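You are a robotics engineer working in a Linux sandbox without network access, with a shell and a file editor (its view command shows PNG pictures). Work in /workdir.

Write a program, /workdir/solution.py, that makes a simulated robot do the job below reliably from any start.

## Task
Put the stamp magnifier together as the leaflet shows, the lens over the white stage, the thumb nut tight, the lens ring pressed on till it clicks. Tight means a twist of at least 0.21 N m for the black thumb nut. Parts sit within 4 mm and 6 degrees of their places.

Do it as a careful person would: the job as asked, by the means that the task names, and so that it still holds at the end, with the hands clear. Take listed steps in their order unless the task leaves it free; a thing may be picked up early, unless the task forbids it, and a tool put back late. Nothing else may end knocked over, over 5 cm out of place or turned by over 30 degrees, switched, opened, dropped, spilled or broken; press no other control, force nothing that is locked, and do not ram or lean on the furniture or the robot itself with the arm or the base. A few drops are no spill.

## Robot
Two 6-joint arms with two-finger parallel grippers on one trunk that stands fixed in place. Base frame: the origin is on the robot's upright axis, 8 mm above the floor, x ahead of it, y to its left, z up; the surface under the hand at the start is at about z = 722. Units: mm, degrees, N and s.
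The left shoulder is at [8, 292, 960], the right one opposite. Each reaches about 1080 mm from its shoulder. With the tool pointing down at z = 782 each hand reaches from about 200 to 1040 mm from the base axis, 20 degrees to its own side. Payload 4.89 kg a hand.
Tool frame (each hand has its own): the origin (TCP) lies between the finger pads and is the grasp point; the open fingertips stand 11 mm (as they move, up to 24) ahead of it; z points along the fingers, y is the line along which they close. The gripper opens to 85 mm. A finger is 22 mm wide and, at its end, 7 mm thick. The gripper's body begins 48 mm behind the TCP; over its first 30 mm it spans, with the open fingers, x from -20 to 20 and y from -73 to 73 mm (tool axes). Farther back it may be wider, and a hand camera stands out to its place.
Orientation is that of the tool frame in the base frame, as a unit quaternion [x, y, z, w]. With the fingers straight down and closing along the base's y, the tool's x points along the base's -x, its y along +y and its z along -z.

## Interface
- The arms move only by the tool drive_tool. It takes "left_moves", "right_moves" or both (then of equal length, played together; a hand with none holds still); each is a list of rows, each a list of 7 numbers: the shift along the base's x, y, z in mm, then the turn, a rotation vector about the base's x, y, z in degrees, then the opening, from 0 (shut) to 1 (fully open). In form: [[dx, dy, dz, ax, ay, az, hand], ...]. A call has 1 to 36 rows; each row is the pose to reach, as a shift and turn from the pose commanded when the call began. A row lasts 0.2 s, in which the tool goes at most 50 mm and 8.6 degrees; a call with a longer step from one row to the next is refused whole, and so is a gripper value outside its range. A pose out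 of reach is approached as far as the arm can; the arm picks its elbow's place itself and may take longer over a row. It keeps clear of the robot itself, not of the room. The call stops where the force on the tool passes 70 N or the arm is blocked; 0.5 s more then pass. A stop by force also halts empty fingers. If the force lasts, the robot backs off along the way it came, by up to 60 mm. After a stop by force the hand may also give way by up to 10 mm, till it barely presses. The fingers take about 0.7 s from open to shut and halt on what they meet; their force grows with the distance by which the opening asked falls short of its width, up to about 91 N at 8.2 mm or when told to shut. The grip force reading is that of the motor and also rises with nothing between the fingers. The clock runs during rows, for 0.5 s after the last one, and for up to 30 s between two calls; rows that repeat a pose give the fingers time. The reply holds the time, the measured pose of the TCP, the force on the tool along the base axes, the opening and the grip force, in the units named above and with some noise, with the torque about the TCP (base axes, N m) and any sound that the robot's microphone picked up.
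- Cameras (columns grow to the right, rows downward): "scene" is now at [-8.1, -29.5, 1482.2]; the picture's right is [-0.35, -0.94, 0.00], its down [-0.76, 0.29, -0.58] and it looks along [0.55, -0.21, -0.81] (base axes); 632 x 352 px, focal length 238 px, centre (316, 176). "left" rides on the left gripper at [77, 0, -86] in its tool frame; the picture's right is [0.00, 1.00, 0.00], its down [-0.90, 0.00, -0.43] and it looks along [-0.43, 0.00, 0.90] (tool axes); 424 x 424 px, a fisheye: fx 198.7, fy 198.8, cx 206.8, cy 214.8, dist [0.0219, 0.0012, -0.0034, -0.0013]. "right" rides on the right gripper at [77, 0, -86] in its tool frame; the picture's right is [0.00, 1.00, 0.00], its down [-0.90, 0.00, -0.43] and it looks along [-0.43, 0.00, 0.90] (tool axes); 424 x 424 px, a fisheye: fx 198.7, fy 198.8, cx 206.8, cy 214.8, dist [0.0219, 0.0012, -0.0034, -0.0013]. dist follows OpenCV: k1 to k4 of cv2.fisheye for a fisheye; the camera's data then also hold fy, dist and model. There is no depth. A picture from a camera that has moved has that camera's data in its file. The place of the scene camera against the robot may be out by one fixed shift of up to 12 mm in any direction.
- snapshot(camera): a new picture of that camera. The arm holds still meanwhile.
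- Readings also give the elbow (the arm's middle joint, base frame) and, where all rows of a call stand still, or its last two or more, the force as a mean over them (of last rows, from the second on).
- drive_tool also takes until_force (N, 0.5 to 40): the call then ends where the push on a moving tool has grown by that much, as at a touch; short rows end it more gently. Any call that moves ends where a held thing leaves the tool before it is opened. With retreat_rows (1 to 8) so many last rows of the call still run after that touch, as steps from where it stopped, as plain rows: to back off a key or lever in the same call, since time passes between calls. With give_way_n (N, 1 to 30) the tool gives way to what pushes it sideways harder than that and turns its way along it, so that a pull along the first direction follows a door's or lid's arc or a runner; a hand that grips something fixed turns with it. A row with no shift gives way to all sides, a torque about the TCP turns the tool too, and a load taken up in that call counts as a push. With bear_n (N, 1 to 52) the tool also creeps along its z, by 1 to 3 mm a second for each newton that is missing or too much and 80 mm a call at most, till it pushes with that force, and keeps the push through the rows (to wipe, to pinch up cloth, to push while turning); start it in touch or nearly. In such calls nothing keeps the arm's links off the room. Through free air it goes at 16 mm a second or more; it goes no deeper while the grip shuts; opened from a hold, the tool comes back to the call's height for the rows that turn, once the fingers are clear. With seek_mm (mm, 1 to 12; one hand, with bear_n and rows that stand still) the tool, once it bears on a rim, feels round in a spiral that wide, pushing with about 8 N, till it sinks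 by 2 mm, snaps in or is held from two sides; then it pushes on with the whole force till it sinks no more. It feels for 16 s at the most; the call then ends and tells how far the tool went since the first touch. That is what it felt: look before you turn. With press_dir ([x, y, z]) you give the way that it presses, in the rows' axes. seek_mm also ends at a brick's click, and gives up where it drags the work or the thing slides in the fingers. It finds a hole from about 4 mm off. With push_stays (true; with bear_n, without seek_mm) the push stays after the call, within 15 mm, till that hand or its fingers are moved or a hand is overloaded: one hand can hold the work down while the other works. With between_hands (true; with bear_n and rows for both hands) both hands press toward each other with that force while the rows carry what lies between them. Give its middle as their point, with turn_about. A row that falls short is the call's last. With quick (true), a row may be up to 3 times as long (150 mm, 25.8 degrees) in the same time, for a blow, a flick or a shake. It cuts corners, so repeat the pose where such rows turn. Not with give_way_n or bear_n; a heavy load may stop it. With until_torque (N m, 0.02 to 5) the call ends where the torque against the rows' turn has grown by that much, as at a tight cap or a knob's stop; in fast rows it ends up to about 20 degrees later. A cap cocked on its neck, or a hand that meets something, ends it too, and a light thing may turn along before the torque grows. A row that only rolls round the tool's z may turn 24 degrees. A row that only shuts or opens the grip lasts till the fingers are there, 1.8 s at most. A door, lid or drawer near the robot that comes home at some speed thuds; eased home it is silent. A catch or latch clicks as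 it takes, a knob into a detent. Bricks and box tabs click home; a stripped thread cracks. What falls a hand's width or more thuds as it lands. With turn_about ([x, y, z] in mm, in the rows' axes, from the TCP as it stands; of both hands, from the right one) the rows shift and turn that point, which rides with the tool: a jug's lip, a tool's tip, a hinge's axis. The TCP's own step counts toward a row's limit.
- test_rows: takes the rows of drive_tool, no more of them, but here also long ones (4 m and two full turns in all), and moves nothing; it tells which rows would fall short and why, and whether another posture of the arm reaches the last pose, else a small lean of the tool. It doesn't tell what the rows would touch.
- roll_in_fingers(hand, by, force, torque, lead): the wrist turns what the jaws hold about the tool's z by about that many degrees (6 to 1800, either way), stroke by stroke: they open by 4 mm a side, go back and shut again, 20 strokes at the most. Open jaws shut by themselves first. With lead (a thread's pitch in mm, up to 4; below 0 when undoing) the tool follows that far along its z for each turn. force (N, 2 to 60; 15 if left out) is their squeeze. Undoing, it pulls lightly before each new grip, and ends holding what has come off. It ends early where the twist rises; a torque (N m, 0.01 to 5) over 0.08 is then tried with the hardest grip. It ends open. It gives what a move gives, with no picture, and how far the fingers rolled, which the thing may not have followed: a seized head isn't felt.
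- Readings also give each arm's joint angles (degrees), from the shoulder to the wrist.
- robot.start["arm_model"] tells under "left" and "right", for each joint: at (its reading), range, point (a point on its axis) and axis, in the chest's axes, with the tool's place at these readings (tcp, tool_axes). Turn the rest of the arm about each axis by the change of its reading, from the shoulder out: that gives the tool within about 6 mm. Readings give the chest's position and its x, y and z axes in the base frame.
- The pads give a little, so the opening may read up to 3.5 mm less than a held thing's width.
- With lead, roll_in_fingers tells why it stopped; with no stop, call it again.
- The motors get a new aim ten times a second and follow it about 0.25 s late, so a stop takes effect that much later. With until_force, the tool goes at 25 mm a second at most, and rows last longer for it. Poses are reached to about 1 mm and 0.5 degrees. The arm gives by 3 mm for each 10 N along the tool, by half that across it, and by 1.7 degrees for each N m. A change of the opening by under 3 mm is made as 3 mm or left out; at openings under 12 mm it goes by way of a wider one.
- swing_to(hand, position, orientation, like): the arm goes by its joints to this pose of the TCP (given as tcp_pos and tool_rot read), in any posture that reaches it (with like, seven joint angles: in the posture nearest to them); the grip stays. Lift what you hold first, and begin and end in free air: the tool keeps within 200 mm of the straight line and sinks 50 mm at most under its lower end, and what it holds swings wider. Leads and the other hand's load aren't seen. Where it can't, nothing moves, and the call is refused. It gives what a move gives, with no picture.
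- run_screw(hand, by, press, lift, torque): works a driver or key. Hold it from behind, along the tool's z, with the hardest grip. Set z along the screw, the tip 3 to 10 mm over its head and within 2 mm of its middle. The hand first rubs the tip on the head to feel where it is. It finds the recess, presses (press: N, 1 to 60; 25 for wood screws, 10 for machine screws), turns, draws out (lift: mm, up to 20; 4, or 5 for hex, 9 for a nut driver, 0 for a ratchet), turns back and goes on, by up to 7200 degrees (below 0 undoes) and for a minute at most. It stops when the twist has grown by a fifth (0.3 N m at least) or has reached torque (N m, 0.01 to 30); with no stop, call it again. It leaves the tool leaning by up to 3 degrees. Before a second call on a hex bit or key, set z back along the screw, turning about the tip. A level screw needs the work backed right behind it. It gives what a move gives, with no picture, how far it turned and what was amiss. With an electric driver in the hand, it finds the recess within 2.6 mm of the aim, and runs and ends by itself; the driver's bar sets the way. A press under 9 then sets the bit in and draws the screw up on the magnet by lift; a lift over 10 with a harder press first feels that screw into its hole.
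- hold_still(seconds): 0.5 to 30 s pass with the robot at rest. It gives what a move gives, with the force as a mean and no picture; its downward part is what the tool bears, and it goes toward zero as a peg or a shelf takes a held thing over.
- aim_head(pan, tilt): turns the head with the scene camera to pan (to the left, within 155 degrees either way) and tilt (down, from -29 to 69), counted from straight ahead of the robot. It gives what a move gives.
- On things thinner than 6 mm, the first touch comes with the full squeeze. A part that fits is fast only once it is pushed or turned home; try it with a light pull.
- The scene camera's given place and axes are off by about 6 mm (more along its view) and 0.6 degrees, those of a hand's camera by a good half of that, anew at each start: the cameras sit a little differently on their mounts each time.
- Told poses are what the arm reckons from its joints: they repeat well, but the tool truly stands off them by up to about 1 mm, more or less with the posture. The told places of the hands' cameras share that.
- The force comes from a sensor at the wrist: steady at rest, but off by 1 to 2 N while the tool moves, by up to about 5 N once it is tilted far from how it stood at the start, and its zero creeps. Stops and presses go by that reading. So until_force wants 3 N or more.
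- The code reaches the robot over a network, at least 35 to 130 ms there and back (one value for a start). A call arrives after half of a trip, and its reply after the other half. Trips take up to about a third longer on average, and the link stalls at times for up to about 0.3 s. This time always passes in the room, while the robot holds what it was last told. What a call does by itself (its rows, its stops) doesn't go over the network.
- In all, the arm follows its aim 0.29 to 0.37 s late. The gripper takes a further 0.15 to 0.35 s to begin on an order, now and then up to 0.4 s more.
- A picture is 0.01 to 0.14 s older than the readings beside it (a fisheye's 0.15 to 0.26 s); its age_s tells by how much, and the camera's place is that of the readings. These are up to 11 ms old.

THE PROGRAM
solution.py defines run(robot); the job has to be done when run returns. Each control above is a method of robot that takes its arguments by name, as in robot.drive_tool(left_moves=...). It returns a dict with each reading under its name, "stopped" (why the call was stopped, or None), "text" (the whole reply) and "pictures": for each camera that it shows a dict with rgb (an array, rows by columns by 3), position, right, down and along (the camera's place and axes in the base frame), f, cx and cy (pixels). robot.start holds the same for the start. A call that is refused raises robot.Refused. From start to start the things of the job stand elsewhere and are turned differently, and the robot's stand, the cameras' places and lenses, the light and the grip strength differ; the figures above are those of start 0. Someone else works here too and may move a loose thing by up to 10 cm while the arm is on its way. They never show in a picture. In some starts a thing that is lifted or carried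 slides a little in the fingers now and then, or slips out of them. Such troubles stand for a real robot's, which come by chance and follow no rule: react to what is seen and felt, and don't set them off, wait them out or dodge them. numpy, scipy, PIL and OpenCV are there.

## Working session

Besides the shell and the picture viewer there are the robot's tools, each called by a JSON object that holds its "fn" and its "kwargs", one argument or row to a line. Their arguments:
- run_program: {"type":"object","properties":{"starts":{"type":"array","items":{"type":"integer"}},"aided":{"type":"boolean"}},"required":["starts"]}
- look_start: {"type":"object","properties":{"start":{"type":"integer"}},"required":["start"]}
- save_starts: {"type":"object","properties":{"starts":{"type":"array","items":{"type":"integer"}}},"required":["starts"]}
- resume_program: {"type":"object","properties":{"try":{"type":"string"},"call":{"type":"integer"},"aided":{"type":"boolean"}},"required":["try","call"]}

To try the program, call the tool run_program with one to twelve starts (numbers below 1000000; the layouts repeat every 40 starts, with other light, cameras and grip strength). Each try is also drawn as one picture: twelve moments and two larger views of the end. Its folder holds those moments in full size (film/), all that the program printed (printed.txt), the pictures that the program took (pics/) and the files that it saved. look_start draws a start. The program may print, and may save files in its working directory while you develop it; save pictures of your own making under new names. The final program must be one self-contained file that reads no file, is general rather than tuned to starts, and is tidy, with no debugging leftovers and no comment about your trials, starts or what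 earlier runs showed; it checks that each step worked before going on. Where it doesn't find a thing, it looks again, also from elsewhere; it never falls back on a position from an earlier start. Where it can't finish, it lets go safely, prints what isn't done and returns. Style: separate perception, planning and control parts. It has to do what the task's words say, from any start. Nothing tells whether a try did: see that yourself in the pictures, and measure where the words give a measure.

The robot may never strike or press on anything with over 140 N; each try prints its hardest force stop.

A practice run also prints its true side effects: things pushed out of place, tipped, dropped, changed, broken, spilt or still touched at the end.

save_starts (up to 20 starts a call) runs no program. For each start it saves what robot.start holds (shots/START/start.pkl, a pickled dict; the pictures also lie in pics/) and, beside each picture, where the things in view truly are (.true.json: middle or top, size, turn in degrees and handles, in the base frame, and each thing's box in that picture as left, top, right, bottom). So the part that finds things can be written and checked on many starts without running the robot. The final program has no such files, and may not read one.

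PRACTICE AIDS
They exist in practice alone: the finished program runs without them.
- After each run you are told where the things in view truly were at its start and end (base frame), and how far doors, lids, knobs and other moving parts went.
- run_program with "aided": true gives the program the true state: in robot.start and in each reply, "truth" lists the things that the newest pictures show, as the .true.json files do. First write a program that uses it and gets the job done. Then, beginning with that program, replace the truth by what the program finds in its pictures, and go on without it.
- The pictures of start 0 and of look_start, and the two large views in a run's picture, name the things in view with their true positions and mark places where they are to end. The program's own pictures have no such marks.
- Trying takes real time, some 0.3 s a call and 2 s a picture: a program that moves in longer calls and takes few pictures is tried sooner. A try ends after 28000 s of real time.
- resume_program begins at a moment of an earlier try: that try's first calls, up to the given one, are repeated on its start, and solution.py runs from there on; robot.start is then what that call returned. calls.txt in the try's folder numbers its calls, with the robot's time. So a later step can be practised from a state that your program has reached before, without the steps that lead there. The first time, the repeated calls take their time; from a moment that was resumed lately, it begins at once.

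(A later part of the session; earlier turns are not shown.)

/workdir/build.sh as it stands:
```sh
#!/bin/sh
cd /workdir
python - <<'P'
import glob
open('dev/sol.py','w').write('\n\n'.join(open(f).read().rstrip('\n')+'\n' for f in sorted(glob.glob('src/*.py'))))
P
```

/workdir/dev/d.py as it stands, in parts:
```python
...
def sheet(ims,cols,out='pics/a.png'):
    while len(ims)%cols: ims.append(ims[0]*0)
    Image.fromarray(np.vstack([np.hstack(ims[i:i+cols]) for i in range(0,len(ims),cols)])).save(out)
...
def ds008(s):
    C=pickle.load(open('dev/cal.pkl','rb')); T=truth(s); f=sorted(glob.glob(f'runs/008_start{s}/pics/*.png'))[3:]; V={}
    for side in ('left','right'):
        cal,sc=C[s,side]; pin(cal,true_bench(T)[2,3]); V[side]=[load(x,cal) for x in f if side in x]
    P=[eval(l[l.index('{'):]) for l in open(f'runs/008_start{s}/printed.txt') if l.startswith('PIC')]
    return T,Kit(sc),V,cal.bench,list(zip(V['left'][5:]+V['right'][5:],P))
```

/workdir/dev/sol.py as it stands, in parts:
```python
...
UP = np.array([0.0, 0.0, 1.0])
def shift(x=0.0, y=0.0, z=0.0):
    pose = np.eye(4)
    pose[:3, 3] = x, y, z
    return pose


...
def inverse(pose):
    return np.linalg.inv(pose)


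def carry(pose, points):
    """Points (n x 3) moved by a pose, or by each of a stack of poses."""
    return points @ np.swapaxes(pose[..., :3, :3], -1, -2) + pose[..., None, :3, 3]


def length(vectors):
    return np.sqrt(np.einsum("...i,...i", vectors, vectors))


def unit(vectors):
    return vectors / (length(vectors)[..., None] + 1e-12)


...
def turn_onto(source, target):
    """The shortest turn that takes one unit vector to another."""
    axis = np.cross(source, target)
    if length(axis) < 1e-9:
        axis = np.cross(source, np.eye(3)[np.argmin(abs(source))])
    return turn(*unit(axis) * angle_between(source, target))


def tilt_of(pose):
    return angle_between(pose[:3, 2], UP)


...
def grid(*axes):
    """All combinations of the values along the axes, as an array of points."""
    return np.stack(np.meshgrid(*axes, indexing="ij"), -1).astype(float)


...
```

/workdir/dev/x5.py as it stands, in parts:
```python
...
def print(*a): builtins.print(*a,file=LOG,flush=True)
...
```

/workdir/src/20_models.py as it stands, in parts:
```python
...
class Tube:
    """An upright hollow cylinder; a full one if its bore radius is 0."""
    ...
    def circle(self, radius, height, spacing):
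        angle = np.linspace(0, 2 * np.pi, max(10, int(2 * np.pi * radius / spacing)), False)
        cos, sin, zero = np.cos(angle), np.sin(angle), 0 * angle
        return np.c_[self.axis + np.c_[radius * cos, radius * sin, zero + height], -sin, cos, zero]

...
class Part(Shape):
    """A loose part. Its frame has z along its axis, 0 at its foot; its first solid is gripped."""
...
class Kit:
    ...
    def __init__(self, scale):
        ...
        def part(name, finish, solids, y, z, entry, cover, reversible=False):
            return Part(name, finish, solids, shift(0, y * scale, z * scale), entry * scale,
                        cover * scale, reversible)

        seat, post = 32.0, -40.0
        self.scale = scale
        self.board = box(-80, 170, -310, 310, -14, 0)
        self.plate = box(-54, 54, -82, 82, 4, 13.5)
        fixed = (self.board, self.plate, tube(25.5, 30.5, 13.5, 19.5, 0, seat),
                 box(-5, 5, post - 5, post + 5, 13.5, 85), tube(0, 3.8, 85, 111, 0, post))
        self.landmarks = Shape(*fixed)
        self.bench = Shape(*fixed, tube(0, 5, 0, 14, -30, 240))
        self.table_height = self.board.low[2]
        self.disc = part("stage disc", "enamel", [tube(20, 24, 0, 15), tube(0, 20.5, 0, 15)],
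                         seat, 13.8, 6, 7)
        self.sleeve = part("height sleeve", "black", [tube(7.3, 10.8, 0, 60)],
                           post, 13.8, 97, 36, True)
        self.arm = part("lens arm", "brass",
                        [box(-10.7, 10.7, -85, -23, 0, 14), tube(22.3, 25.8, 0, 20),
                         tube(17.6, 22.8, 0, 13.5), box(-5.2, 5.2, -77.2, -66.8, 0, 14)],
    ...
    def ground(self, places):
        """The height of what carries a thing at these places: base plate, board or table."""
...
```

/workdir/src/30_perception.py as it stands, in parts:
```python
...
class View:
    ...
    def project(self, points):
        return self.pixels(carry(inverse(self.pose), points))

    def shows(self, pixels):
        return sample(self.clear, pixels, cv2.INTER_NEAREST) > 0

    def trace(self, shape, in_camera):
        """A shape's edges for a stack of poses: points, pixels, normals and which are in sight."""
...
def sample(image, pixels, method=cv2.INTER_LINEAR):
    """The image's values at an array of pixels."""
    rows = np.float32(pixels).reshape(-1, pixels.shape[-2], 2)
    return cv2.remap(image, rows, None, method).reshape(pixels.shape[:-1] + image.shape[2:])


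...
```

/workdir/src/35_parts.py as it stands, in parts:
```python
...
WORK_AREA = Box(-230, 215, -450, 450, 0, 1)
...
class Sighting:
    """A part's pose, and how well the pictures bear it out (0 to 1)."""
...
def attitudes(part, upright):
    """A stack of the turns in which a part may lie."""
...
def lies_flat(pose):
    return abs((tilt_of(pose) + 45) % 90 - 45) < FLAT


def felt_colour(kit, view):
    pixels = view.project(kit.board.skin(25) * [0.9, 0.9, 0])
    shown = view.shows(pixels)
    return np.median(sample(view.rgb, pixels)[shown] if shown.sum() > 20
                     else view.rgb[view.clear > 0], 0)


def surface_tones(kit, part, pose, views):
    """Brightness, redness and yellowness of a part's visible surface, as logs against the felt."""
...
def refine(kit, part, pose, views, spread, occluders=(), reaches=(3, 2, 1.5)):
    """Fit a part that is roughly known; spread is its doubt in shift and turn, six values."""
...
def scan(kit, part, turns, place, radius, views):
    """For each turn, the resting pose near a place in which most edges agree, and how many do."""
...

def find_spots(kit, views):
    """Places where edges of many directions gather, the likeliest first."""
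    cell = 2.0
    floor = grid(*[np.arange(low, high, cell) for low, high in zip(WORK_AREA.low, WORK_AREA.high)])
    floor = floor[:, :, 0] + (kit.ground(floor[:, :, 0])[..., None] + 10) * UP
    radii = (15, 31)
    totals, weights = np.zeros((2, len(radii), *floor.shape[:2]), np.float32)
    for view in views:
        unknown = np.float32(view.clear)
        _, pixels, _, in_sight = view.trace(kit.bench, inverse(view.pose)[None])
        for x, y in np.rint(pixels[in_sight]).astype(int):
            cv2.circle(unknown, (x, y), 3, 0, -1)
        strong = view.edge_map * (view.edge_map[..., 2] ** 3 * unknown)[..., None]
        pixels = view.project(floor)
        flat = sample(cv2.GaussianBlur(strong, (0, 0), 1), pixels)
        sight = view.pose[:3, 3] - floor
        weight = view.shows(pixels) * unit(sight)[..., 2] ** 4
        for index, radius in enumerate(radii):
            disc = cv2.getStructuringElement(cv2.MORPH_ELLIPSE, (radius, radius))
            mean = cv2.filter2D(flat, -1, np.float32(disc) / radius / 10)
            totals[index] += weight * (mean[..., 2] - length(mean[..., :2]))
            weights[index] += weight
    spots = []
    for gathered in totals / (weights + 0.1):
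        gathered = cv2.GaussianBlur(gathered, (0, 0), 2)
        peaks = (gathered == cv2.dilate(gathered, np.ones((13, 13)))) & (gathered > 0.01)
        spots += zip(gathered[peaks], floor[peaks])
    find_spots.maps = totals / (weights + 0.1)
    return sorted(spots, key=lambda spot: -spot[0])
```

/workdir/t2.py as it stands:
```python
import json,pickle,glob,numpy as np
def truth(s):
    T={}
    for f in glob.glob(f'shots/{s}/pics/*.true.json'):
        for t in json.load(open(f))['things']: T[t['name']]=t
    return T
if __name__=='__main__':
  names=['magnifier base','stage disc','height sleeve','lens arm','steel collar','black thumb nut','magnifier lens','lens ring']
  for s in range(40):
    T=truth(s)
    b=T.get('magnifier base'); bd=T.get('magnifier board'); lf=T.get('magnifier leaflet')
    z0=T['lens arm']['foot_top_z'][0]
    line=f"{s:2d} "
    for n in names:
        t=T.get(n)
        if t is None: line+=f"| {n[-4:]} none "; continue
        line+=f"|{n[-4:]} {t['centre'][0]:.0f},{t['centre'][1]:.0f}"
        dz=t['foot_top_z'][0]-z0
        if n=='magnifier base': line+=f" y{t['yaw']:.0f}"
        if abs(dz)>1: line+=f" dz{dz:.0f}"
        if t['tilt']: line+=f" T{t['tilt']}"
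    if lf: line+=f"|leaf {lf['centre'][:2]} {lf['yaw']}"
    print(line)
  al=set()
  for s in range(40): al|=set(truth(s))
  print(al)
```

View /workdir/pics/a.png

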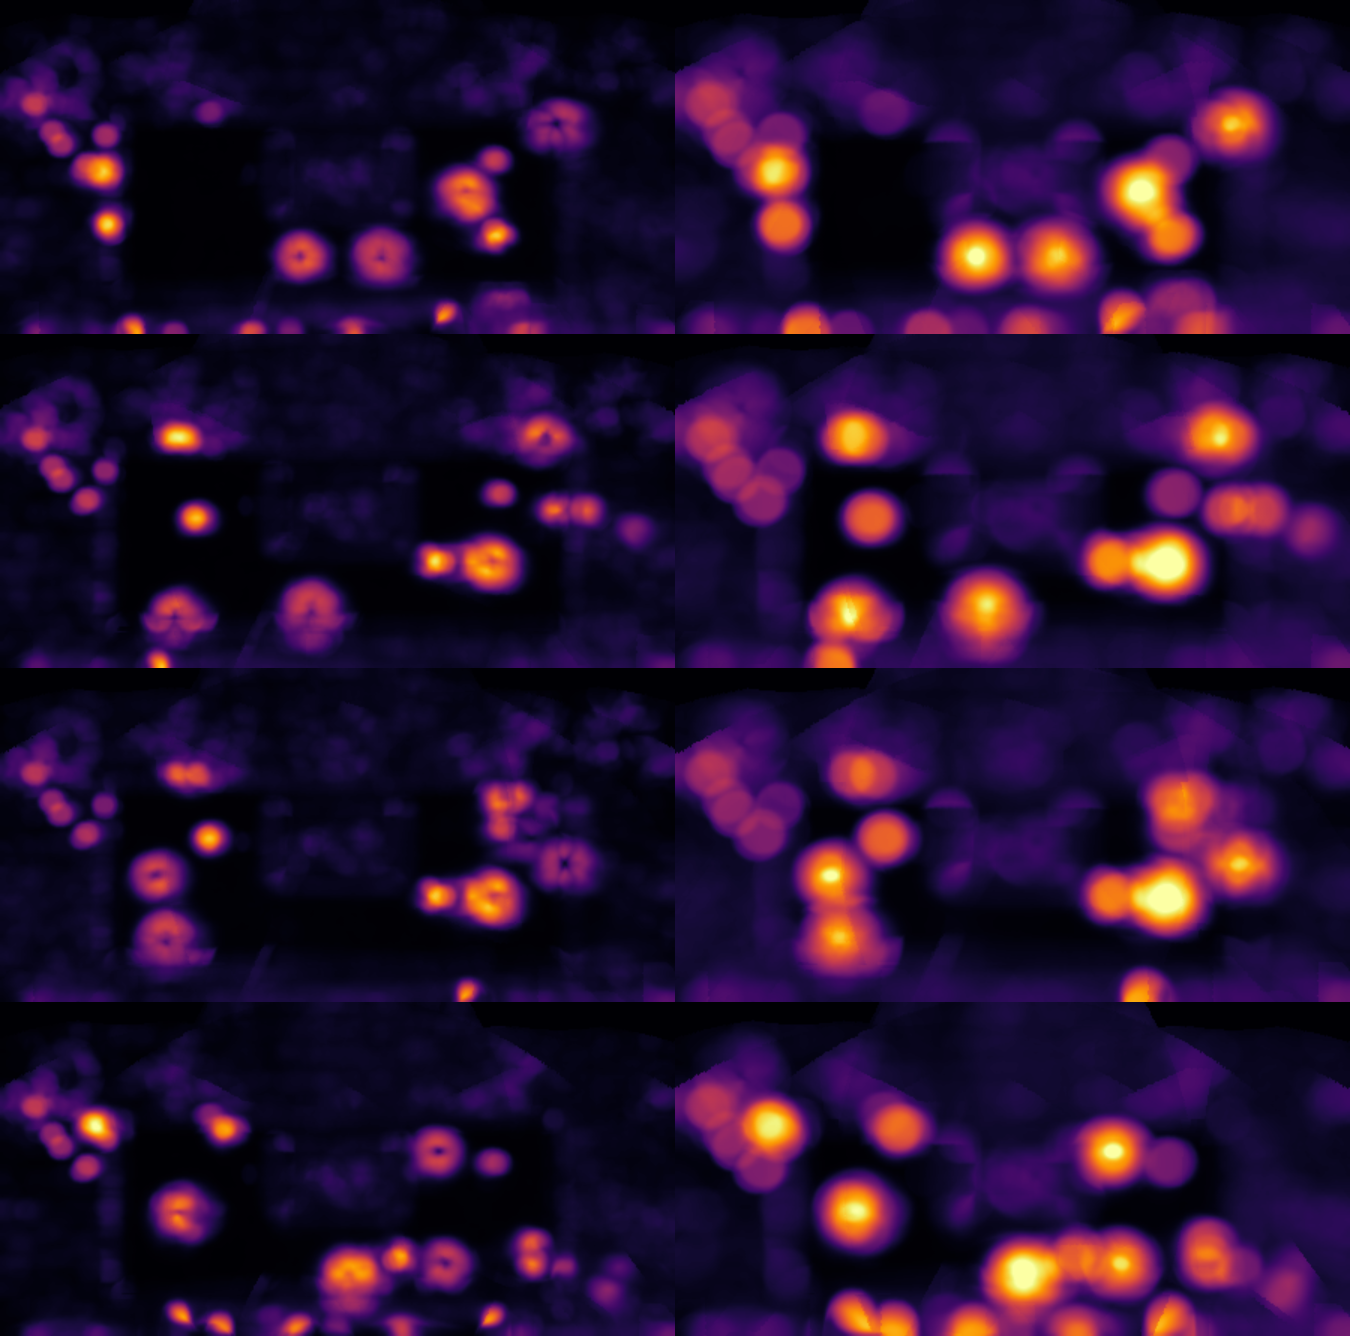

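```bash
cd /workdir && python - <<'E'
import re
s=open('src/35_parts.py').read()
s=s[:s.index('def find_spots')]+'''def best_views(views, place, count=3):
    """The views that show a place best: from near and from above."""
    around = place + grid([-12, 12], [-12, 12], [5]).reshape(-1, 3)

    def worth(view):
        sight = view.pose[:3, 3] - place
        return view.shows(view.project(around)).mean() * sight[2] / length(sight) ** 2

    views = sorted(views, key=worth, reverse=True)[:count]
    return [view for view in views if worth(view) > 0.3 * worth(views[0])]


def examine(kit, part, place, radius, views, upright=False, tries=3):
    """The pose near a place in which a part fits the views best."""
    poses, votes = scan(kit, part, attitudes(part, upright), place, radius, views)
    chosen = list(np.argsort(-votes)[:tries])
    chosen += [index for index, pose in enumerate(poses) if part.round and abs(pose[2, 2]) > 0.999
               and votes[index] > 0.6 * votes.max() and index not in chosen]
    best = Sighting(poses[0], 0.0)
    for pose in poses[chosen]:
        flat = lies_flat(pose)
        found = refine(kit, part, pose, views, [3, 3, 0.3, 0.7, 0.7, 8] if flat
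                       else [3, 3, 0.5, 8, 8, 8])
        found.score *= 1.0 if flat else 0.92
        best = max(best, found, key=lambda sighting: sighting.score)
    return best


def find_spots(kit, views):
    """Places that are black or where edges of many directions gather, the likeliest first."""
    floor = grid(*[np.arange(low, high, 2) for low, high in zip(WORK_AREA.low, WORK_AREA.high)])
    floor = floor[:, :, 0] + (kit.ground(floor[:, :, 0])[..., None] + 10) * UP

    def gather(image, cells):
        disc = cv2.getStructuringElement(cv2.MORPH_ELLIPSE, (cells, cells))
        return cv2.filter2D(image, -1, np.float32(disc) / cells / 10)

    totals, weights = np.zeros((3, *floor.shape[:2])), 0.05
    for view in views:
        unknown = np.float32(view.clear)
        _, pixels, _, in_sight = view.trace(kit.bench, inverse(view.pose)[None])
        for x, y in np.rint(pixels[in_sight]).astype(int):
            cv2.circle(unknown, (x, y), 3, 0, -1)
        strong = view.edge_map * (view.edge_map[..., 2] ** 3 * unknown)[..., None]
        pixels = view.project(floor)
        edges = sample(cv2.GaussianBlur(strong, (0, 0), 1), pixels)
        cues = [mean[..., 2] - length(mean[..., :2]) for mean in (gather(edges, 15), gather(edges, 31))]
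        bright = (sample(view.rgb, pixels) / felt_colour(kit, view)).max(-1)
        cues.append(0.4 * gather(np.float32(np.clip((0.45 - bright) / 0.15, 0, 1)) * view.shows(pixels), 11))
        weight = view.shows(pixels) * unit(view.pose[:3, 3] - floor)[..., 2] ** 4
        totals, weights = totals + weight * cues, weights + weight
    peaks = []
    for cue in totals / weights:
        cue = cv2.GaussianBlur(cue, (0, 0), 2)
        top = (cue == cv2.dilate(cue, np.ones((13, 13)))) & (cue > 0.04)
        peaks += zip(cue[top], floor[top])
    spots = []
    for _, place in sorted(peaks, key=lambda peak: -peak[0]):
        if all(length(place - spot) > 7 for spot in spots):
            spots.append(place)
    return spots
'''
open('src/35_parts.py','w').write(s)
E
./build.sh
cat > dev/t_seed.py <<'E'
from d import *
ims=[]
for s in (34,25,39,15):
    T,K,V,B,_=ds008(s); VV=V['left'][:5]+V['right'][:5]; t=time.time(); S=find_spots(K,VV); print(s,len(S))
    peg=Part('peg','',[Tube(0,5,0,14*K.scale)],np.eye(4),0,0); f=examine(K,peg,np.array([-19,214,0]),15,best_views(VV,np.array([-19,214,0])),True); print('peg',f.pose[:3,3]/K.scale,f.score)
    for p in K.parts:
        c=carry(inverse(B),np.array([T[p.name]['centre']]))[0]; R=[]; t=time.time()
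        for x in S[:30]:
            vs=best_views(VV,x)
            if not vs: continue
            f=examine(K,p,x,22 if p is K.sleeve else 12,vs,upright=p in(K.arm,K.lens,K.ring)); cc=carry(f.pose,np.array([[0,-29.5*K.scale*(p is K.arm),p.height/2]]))[0]
            R.append((f.score,length(cc-c),cc,f,vs))
        R.sort(key=lambda r:-r[0]); g=[r for r in R if r[1]<6][:1]; b=[r for r in R if r[1]>25][:2]
        def d(r):
            tn=surface_tones(K,p,r[3].pose,r[4]); return f'{r[0]:.2f} t{tilt_of(r[3].pose):.0f} L{np.percentile(tn[0],[25,50,80]).round(1)} r{np.median(tn[1]):.1f} y{np.median(tn[2]):.1f}'
        print(f'  {p.name[-4:]} {time.time()-t:.0f}s T{T[p.name]["tilt"]} TRUE',*[f'e{r[1]:.1f} '+d(r) for r in g],' FALSE',*[f'{r[2][:2].round()} '+d(r) for r in b[:1]])
E
python dev/t_seed.py
```

```text
34 45
peg [-20.59 224.7    0.02] 0.37298486002525355
  disc 7s T0 TRUE e1.2 0.63 t0 L[-1.  -0.5  0. ] r0.0 y-0.1  FALSE [136.  63.] 0.53 t124 L[-0.4 -0.3 -0.1] r0.0 y-0.0
  eeve 11s T90 TRUE e1.6 0.35 t90 L[-1.6 -1.5 -1. ] r0.1 y-0.1  FALSE [207. 138.] 0.45 t51 L[-0.   0.2  0.4] r-0.1 y-0.1
   arm 6s T0 TRUE e0.5 0.53 t1 L[-0.9 -0.7 -0.4] r0.1 y0.3  FALSE [-34. 285.] 0.25 t1 L[-0.8 -0.5  0. ] r0.1 y-0.0
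  llar 2s T0 TRUE e1.2 0.56 t0 L[-0.7 -0.4  0. ] r0.0 y-0.2  FALSE [ 199. -120.] 0.51 t53 L[-0.1  0.3  0.3] r-0.0 y-0.1
   nut 4s T90 TRUE e5.5 0.37 t90 L[-1.1 -0.9 -0.8] r0.2 y-0.1  FALSE [122. -49.] 0.36 t122 L[-1.1 -0.7 -0.5] r-0.0 y-0.0
  lens 0s T0 TRUE e1.3 0.55 t0 L[-1.  -0.8 -0.5] r-0.0 y-0.0  FALSE [-65. 292.] 0.45 t0 L[-0.9 -0.4  0.2] r0.0 y-0.1
  ring 1s T0 TRUE e0.8 0.50 t2 L[-0.4 -0.3 -0.2] r-0.0 y-0.0  FALSE [ 23. 168.] 0.29 t1 L[-0.6 -0.3 -0.1] r0.0 y0.0
25 45
peg [-20.51 224.55  -0.01] 0.4132430400685739
  disc 7s T23 TRUE e1.0 0.67 t156 L[-1.2 -0.7 -0.1] r0.0 y-0.0  FALSE [218. 289.] 0.56 t128 L[-1.1 -1.  -0.7] r-0.1 y-0.0
  eeve 11s T0 TRUE e1.5 0.64 t0 L[-1.4 -1.1 -0.8] r0.0 y-0.1  FALSE [ 72. 151.] 0.44 t90 L[-0.9 -0.8 -0.5] r0.3 y0.9
   arm 6s T0 TRUE e1.2 0.57 t0 L[-0.8 -0.6 -0.5] r0.2 y0.6  FALSE [-88. 246.] 0.31 t0 L[-0.9 -0.4 -0.1] r0.1 y-0.0
  llar 2s T0 TRUE e1.5 0.55 t13 L[-0.2 -0.1  0.1] r-0.1 y-0.1  FALSE [ 208. -224.] 0.57 t54 L[-0.2  0.2  0.3] r-0.1 y-0.1
   nut 4s T90 TRUE e0.7 0.30 t72 L[-1.2 -0.9 -0.6] r0.1 y-0.1  FALSE [ 208. -226.] 0.43 t127 L[-0.2  0.3  0.3] r-0.1 y-0.1
  lens 0s T0 TRUE e1.0 0.55 t0 L[-1.3 -1.1 -0.7] r-0.0 y0.0  FALSE [ 74. 206.] 0.41 t0 L[-1.2 -1.  -0.7] r0.3 y1.2
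  ring 1s T0 TRUE e1.0 0.54 t3 L[-0.5 -0.4 -0.3] r-0.0 y-0.0  FALSE [ 71. 206.] 0.35 t0 L[-0.7 -0.5 -0.3] r0.1 y0.1
39 43
peg [-20.24 224.85   0.06] 0.3635917947969742
  disc 8s T0 TRUE e1.7 0.69 t0 L[-1.  -0.8 -0.1] r-0.0 y-0.0  FALSE [ 71. 142.] 0.50 t111 L[-0.7 -0.6 -0.5] r0.1 y0.4
  eeve 11s T0 TRUE e1.1 0.71 t0 L[-1.1 -0.8 -0.5] r0.0 y-0.0  FALSE [ 73. 153.] 0.49 t90 L[-0.7 -0.6 -0.3] r0.2 y0.7
   arm 6s T0 TRUE e1.2 0.47 t1 L[-0.7 -0.5 -0.3] r0.1 y0.5  FALSE [  75. -250.] 0.24 t0 L[-0.3 -0.2 -0. ] r0.0 y-0.0
  llar 2s T0 TRUE e1.1 0.58 t0 L[-0.2 -0.1  0.1] r-0.0 y-0.1  FALSE [ -90. -198.] 0.50 t70 L[-1.1 -0.9 -0.6] r0.1 y-0.1
   nut 5s T67 TRUE e1.4 0.55 t69 L[-1.2 -1.  -0.6] r0.1 y-0.1  FALSE [  -5. -172.] 0.40 t22 L[-0.1 -0.   0.1] r-0.0 y-0.0
  lens 0s T0 TRUE e1.6 0.61 t0 L[-0.9 -0.6 -0.4] r-0.0 y-0.1  FALSE [ 31. 301.] 0.49 t0 L[-1.2 -0.6 -0. ] r-0.0 y-0.1
  ring 1s T0 TRUE e1.8 0.51 t1 L[-0.5 -0.4 -0.2] r-0.0 y-0.1  FALSE [ 70. 208.] 0.28 t0 L[-0.5 -0.3 -0.2] r0.0 y0.1
15 57
peg [-20.85 224.47  -0.06] 0.3401165628560945
  disc 9s T0 TRUE e0.3 0.82 t180 L[-0.7 -0.6 -0.1] r-0.0 y-0.1  FALSE [205.  97.] 0.56 t127 L[-0.6 -0.1  0. ] r-0.0 y-0.2
  eeve 12s T0 TRUE e1.1 0.61 t1 L[-1.2 -0.9 -0.6] r0.0 y-0.0  FALSE [ 204. -167.] 0.48 t52 L[0.1 0.4 0.5] r-0.0 y-0.2
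   arm 7s T0 TRUE e0.9 0.55 t1 L[-0.9 -0.7 -0.5] r0.2 y0.3  FALSE [-42. 108.] 0.29 t0 L[-0.4 -0.2  0. ] r-0.0 y-0.0
  llar 2s T0 TRUE e3.9 0.53 t24 L[-0.3 -0.1  0. ] r-0.0 y-0.1  FALSE [ 185. -196.] 0.55 t57 L[-0.2  0.3  0.4] r-0.0 y-0.2
   nut 5s T180 TRUE e0.5 0.50 t180 L[-1.2 -0.8 -0.5] r0.1 y-0.1  FALSE [ 186. -193.] 0.42 t124 L[0.  0.4 0.4] r-0.0 y-0.2
  lens 0s T0 TRUE e1.1 0.45 t0 L[-1.  -0.8 -0.5] r-0.0 y-0.1  FALSE [-34. 133.] 0.49 t0 L[-0.7 -0.4  0.1] r-0.0 y-0.1
  ring 1s T0 TRUE e0.4 0.52 t1 L[-0.4 -0.3 -0.1] r-0.0 y-0.1  FALSE [128.  14.] 0.31 t1 L[-0.9 -0.5 -0.3] r0.1 y0.2
```

```bash
cd /workdir && sed -i 's/tube(0, 5, 0, 14, -30, 240)/tube(0, 5, 0, 14, -20.5, 224.7)/' src/20_models.py && ./build.sh && cat > dev/t_tone.py <<'E'
from d import *
ims=[]
def fam(t):
    r,g,b=np.moveaxis(t,-1,0)
    def ramp(x,a,b): return np.clip((x-a)/(b-a),0,1)
    black=ramp(g+2.5*abs(r-g),-.35,-.75)
    return np.dstack([ramp(g-b,.25,.45),ramp(np.minimum(g,b),.2,.4),black])
for s in (34,25,39,15):
    T,K,V,B,CL=ds008(s); VV=V['left'][:5]+V['right'][:5]; r1=[];r2=[]
    for p,k in ((K.nut,-1),(K.nut,0),(K.nut,1),(K.sleeve,-1),(K.sleeve,0),(K.collar,-1),(K.collar,0),(K.lens,0),(K.ring,0),(K.disc,0),(K.arm,0)):
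        cl=[x for x in CL if x[1]['name']==p.name]; c=carry(inverse(B),np.array([cl[0][1]['centre']]))[0]
        v=best_views(VV,c)[0] if k<0 else cl[k][0]
        R=turn_onto(UP,unit(c-v.pose[:3,3])); h=60 if p is K.arm else 42 if p.radius>15 or p is K.sleeve else 25
        px=v.project(carry(shift(*c)@R,grid(np.linspace(-h,h,150),np.linspace(-h,h,150),[0])[:,:,0])); rgb=sample(v.rgb,px)
        r1.append(((rgb/255)**.7*255).astype(np.uint8)); r2.append(np.uint8(fam(np.log((sample(cv2.GaussianBlur(v.rgb,(0,0),.7),px)+4)/(felt_colour(K,v)+4)))*255))
    ims+=r1+r2
sheet(ims,11)
E
python dev/t_tone.py
```

```text
(no output)
```

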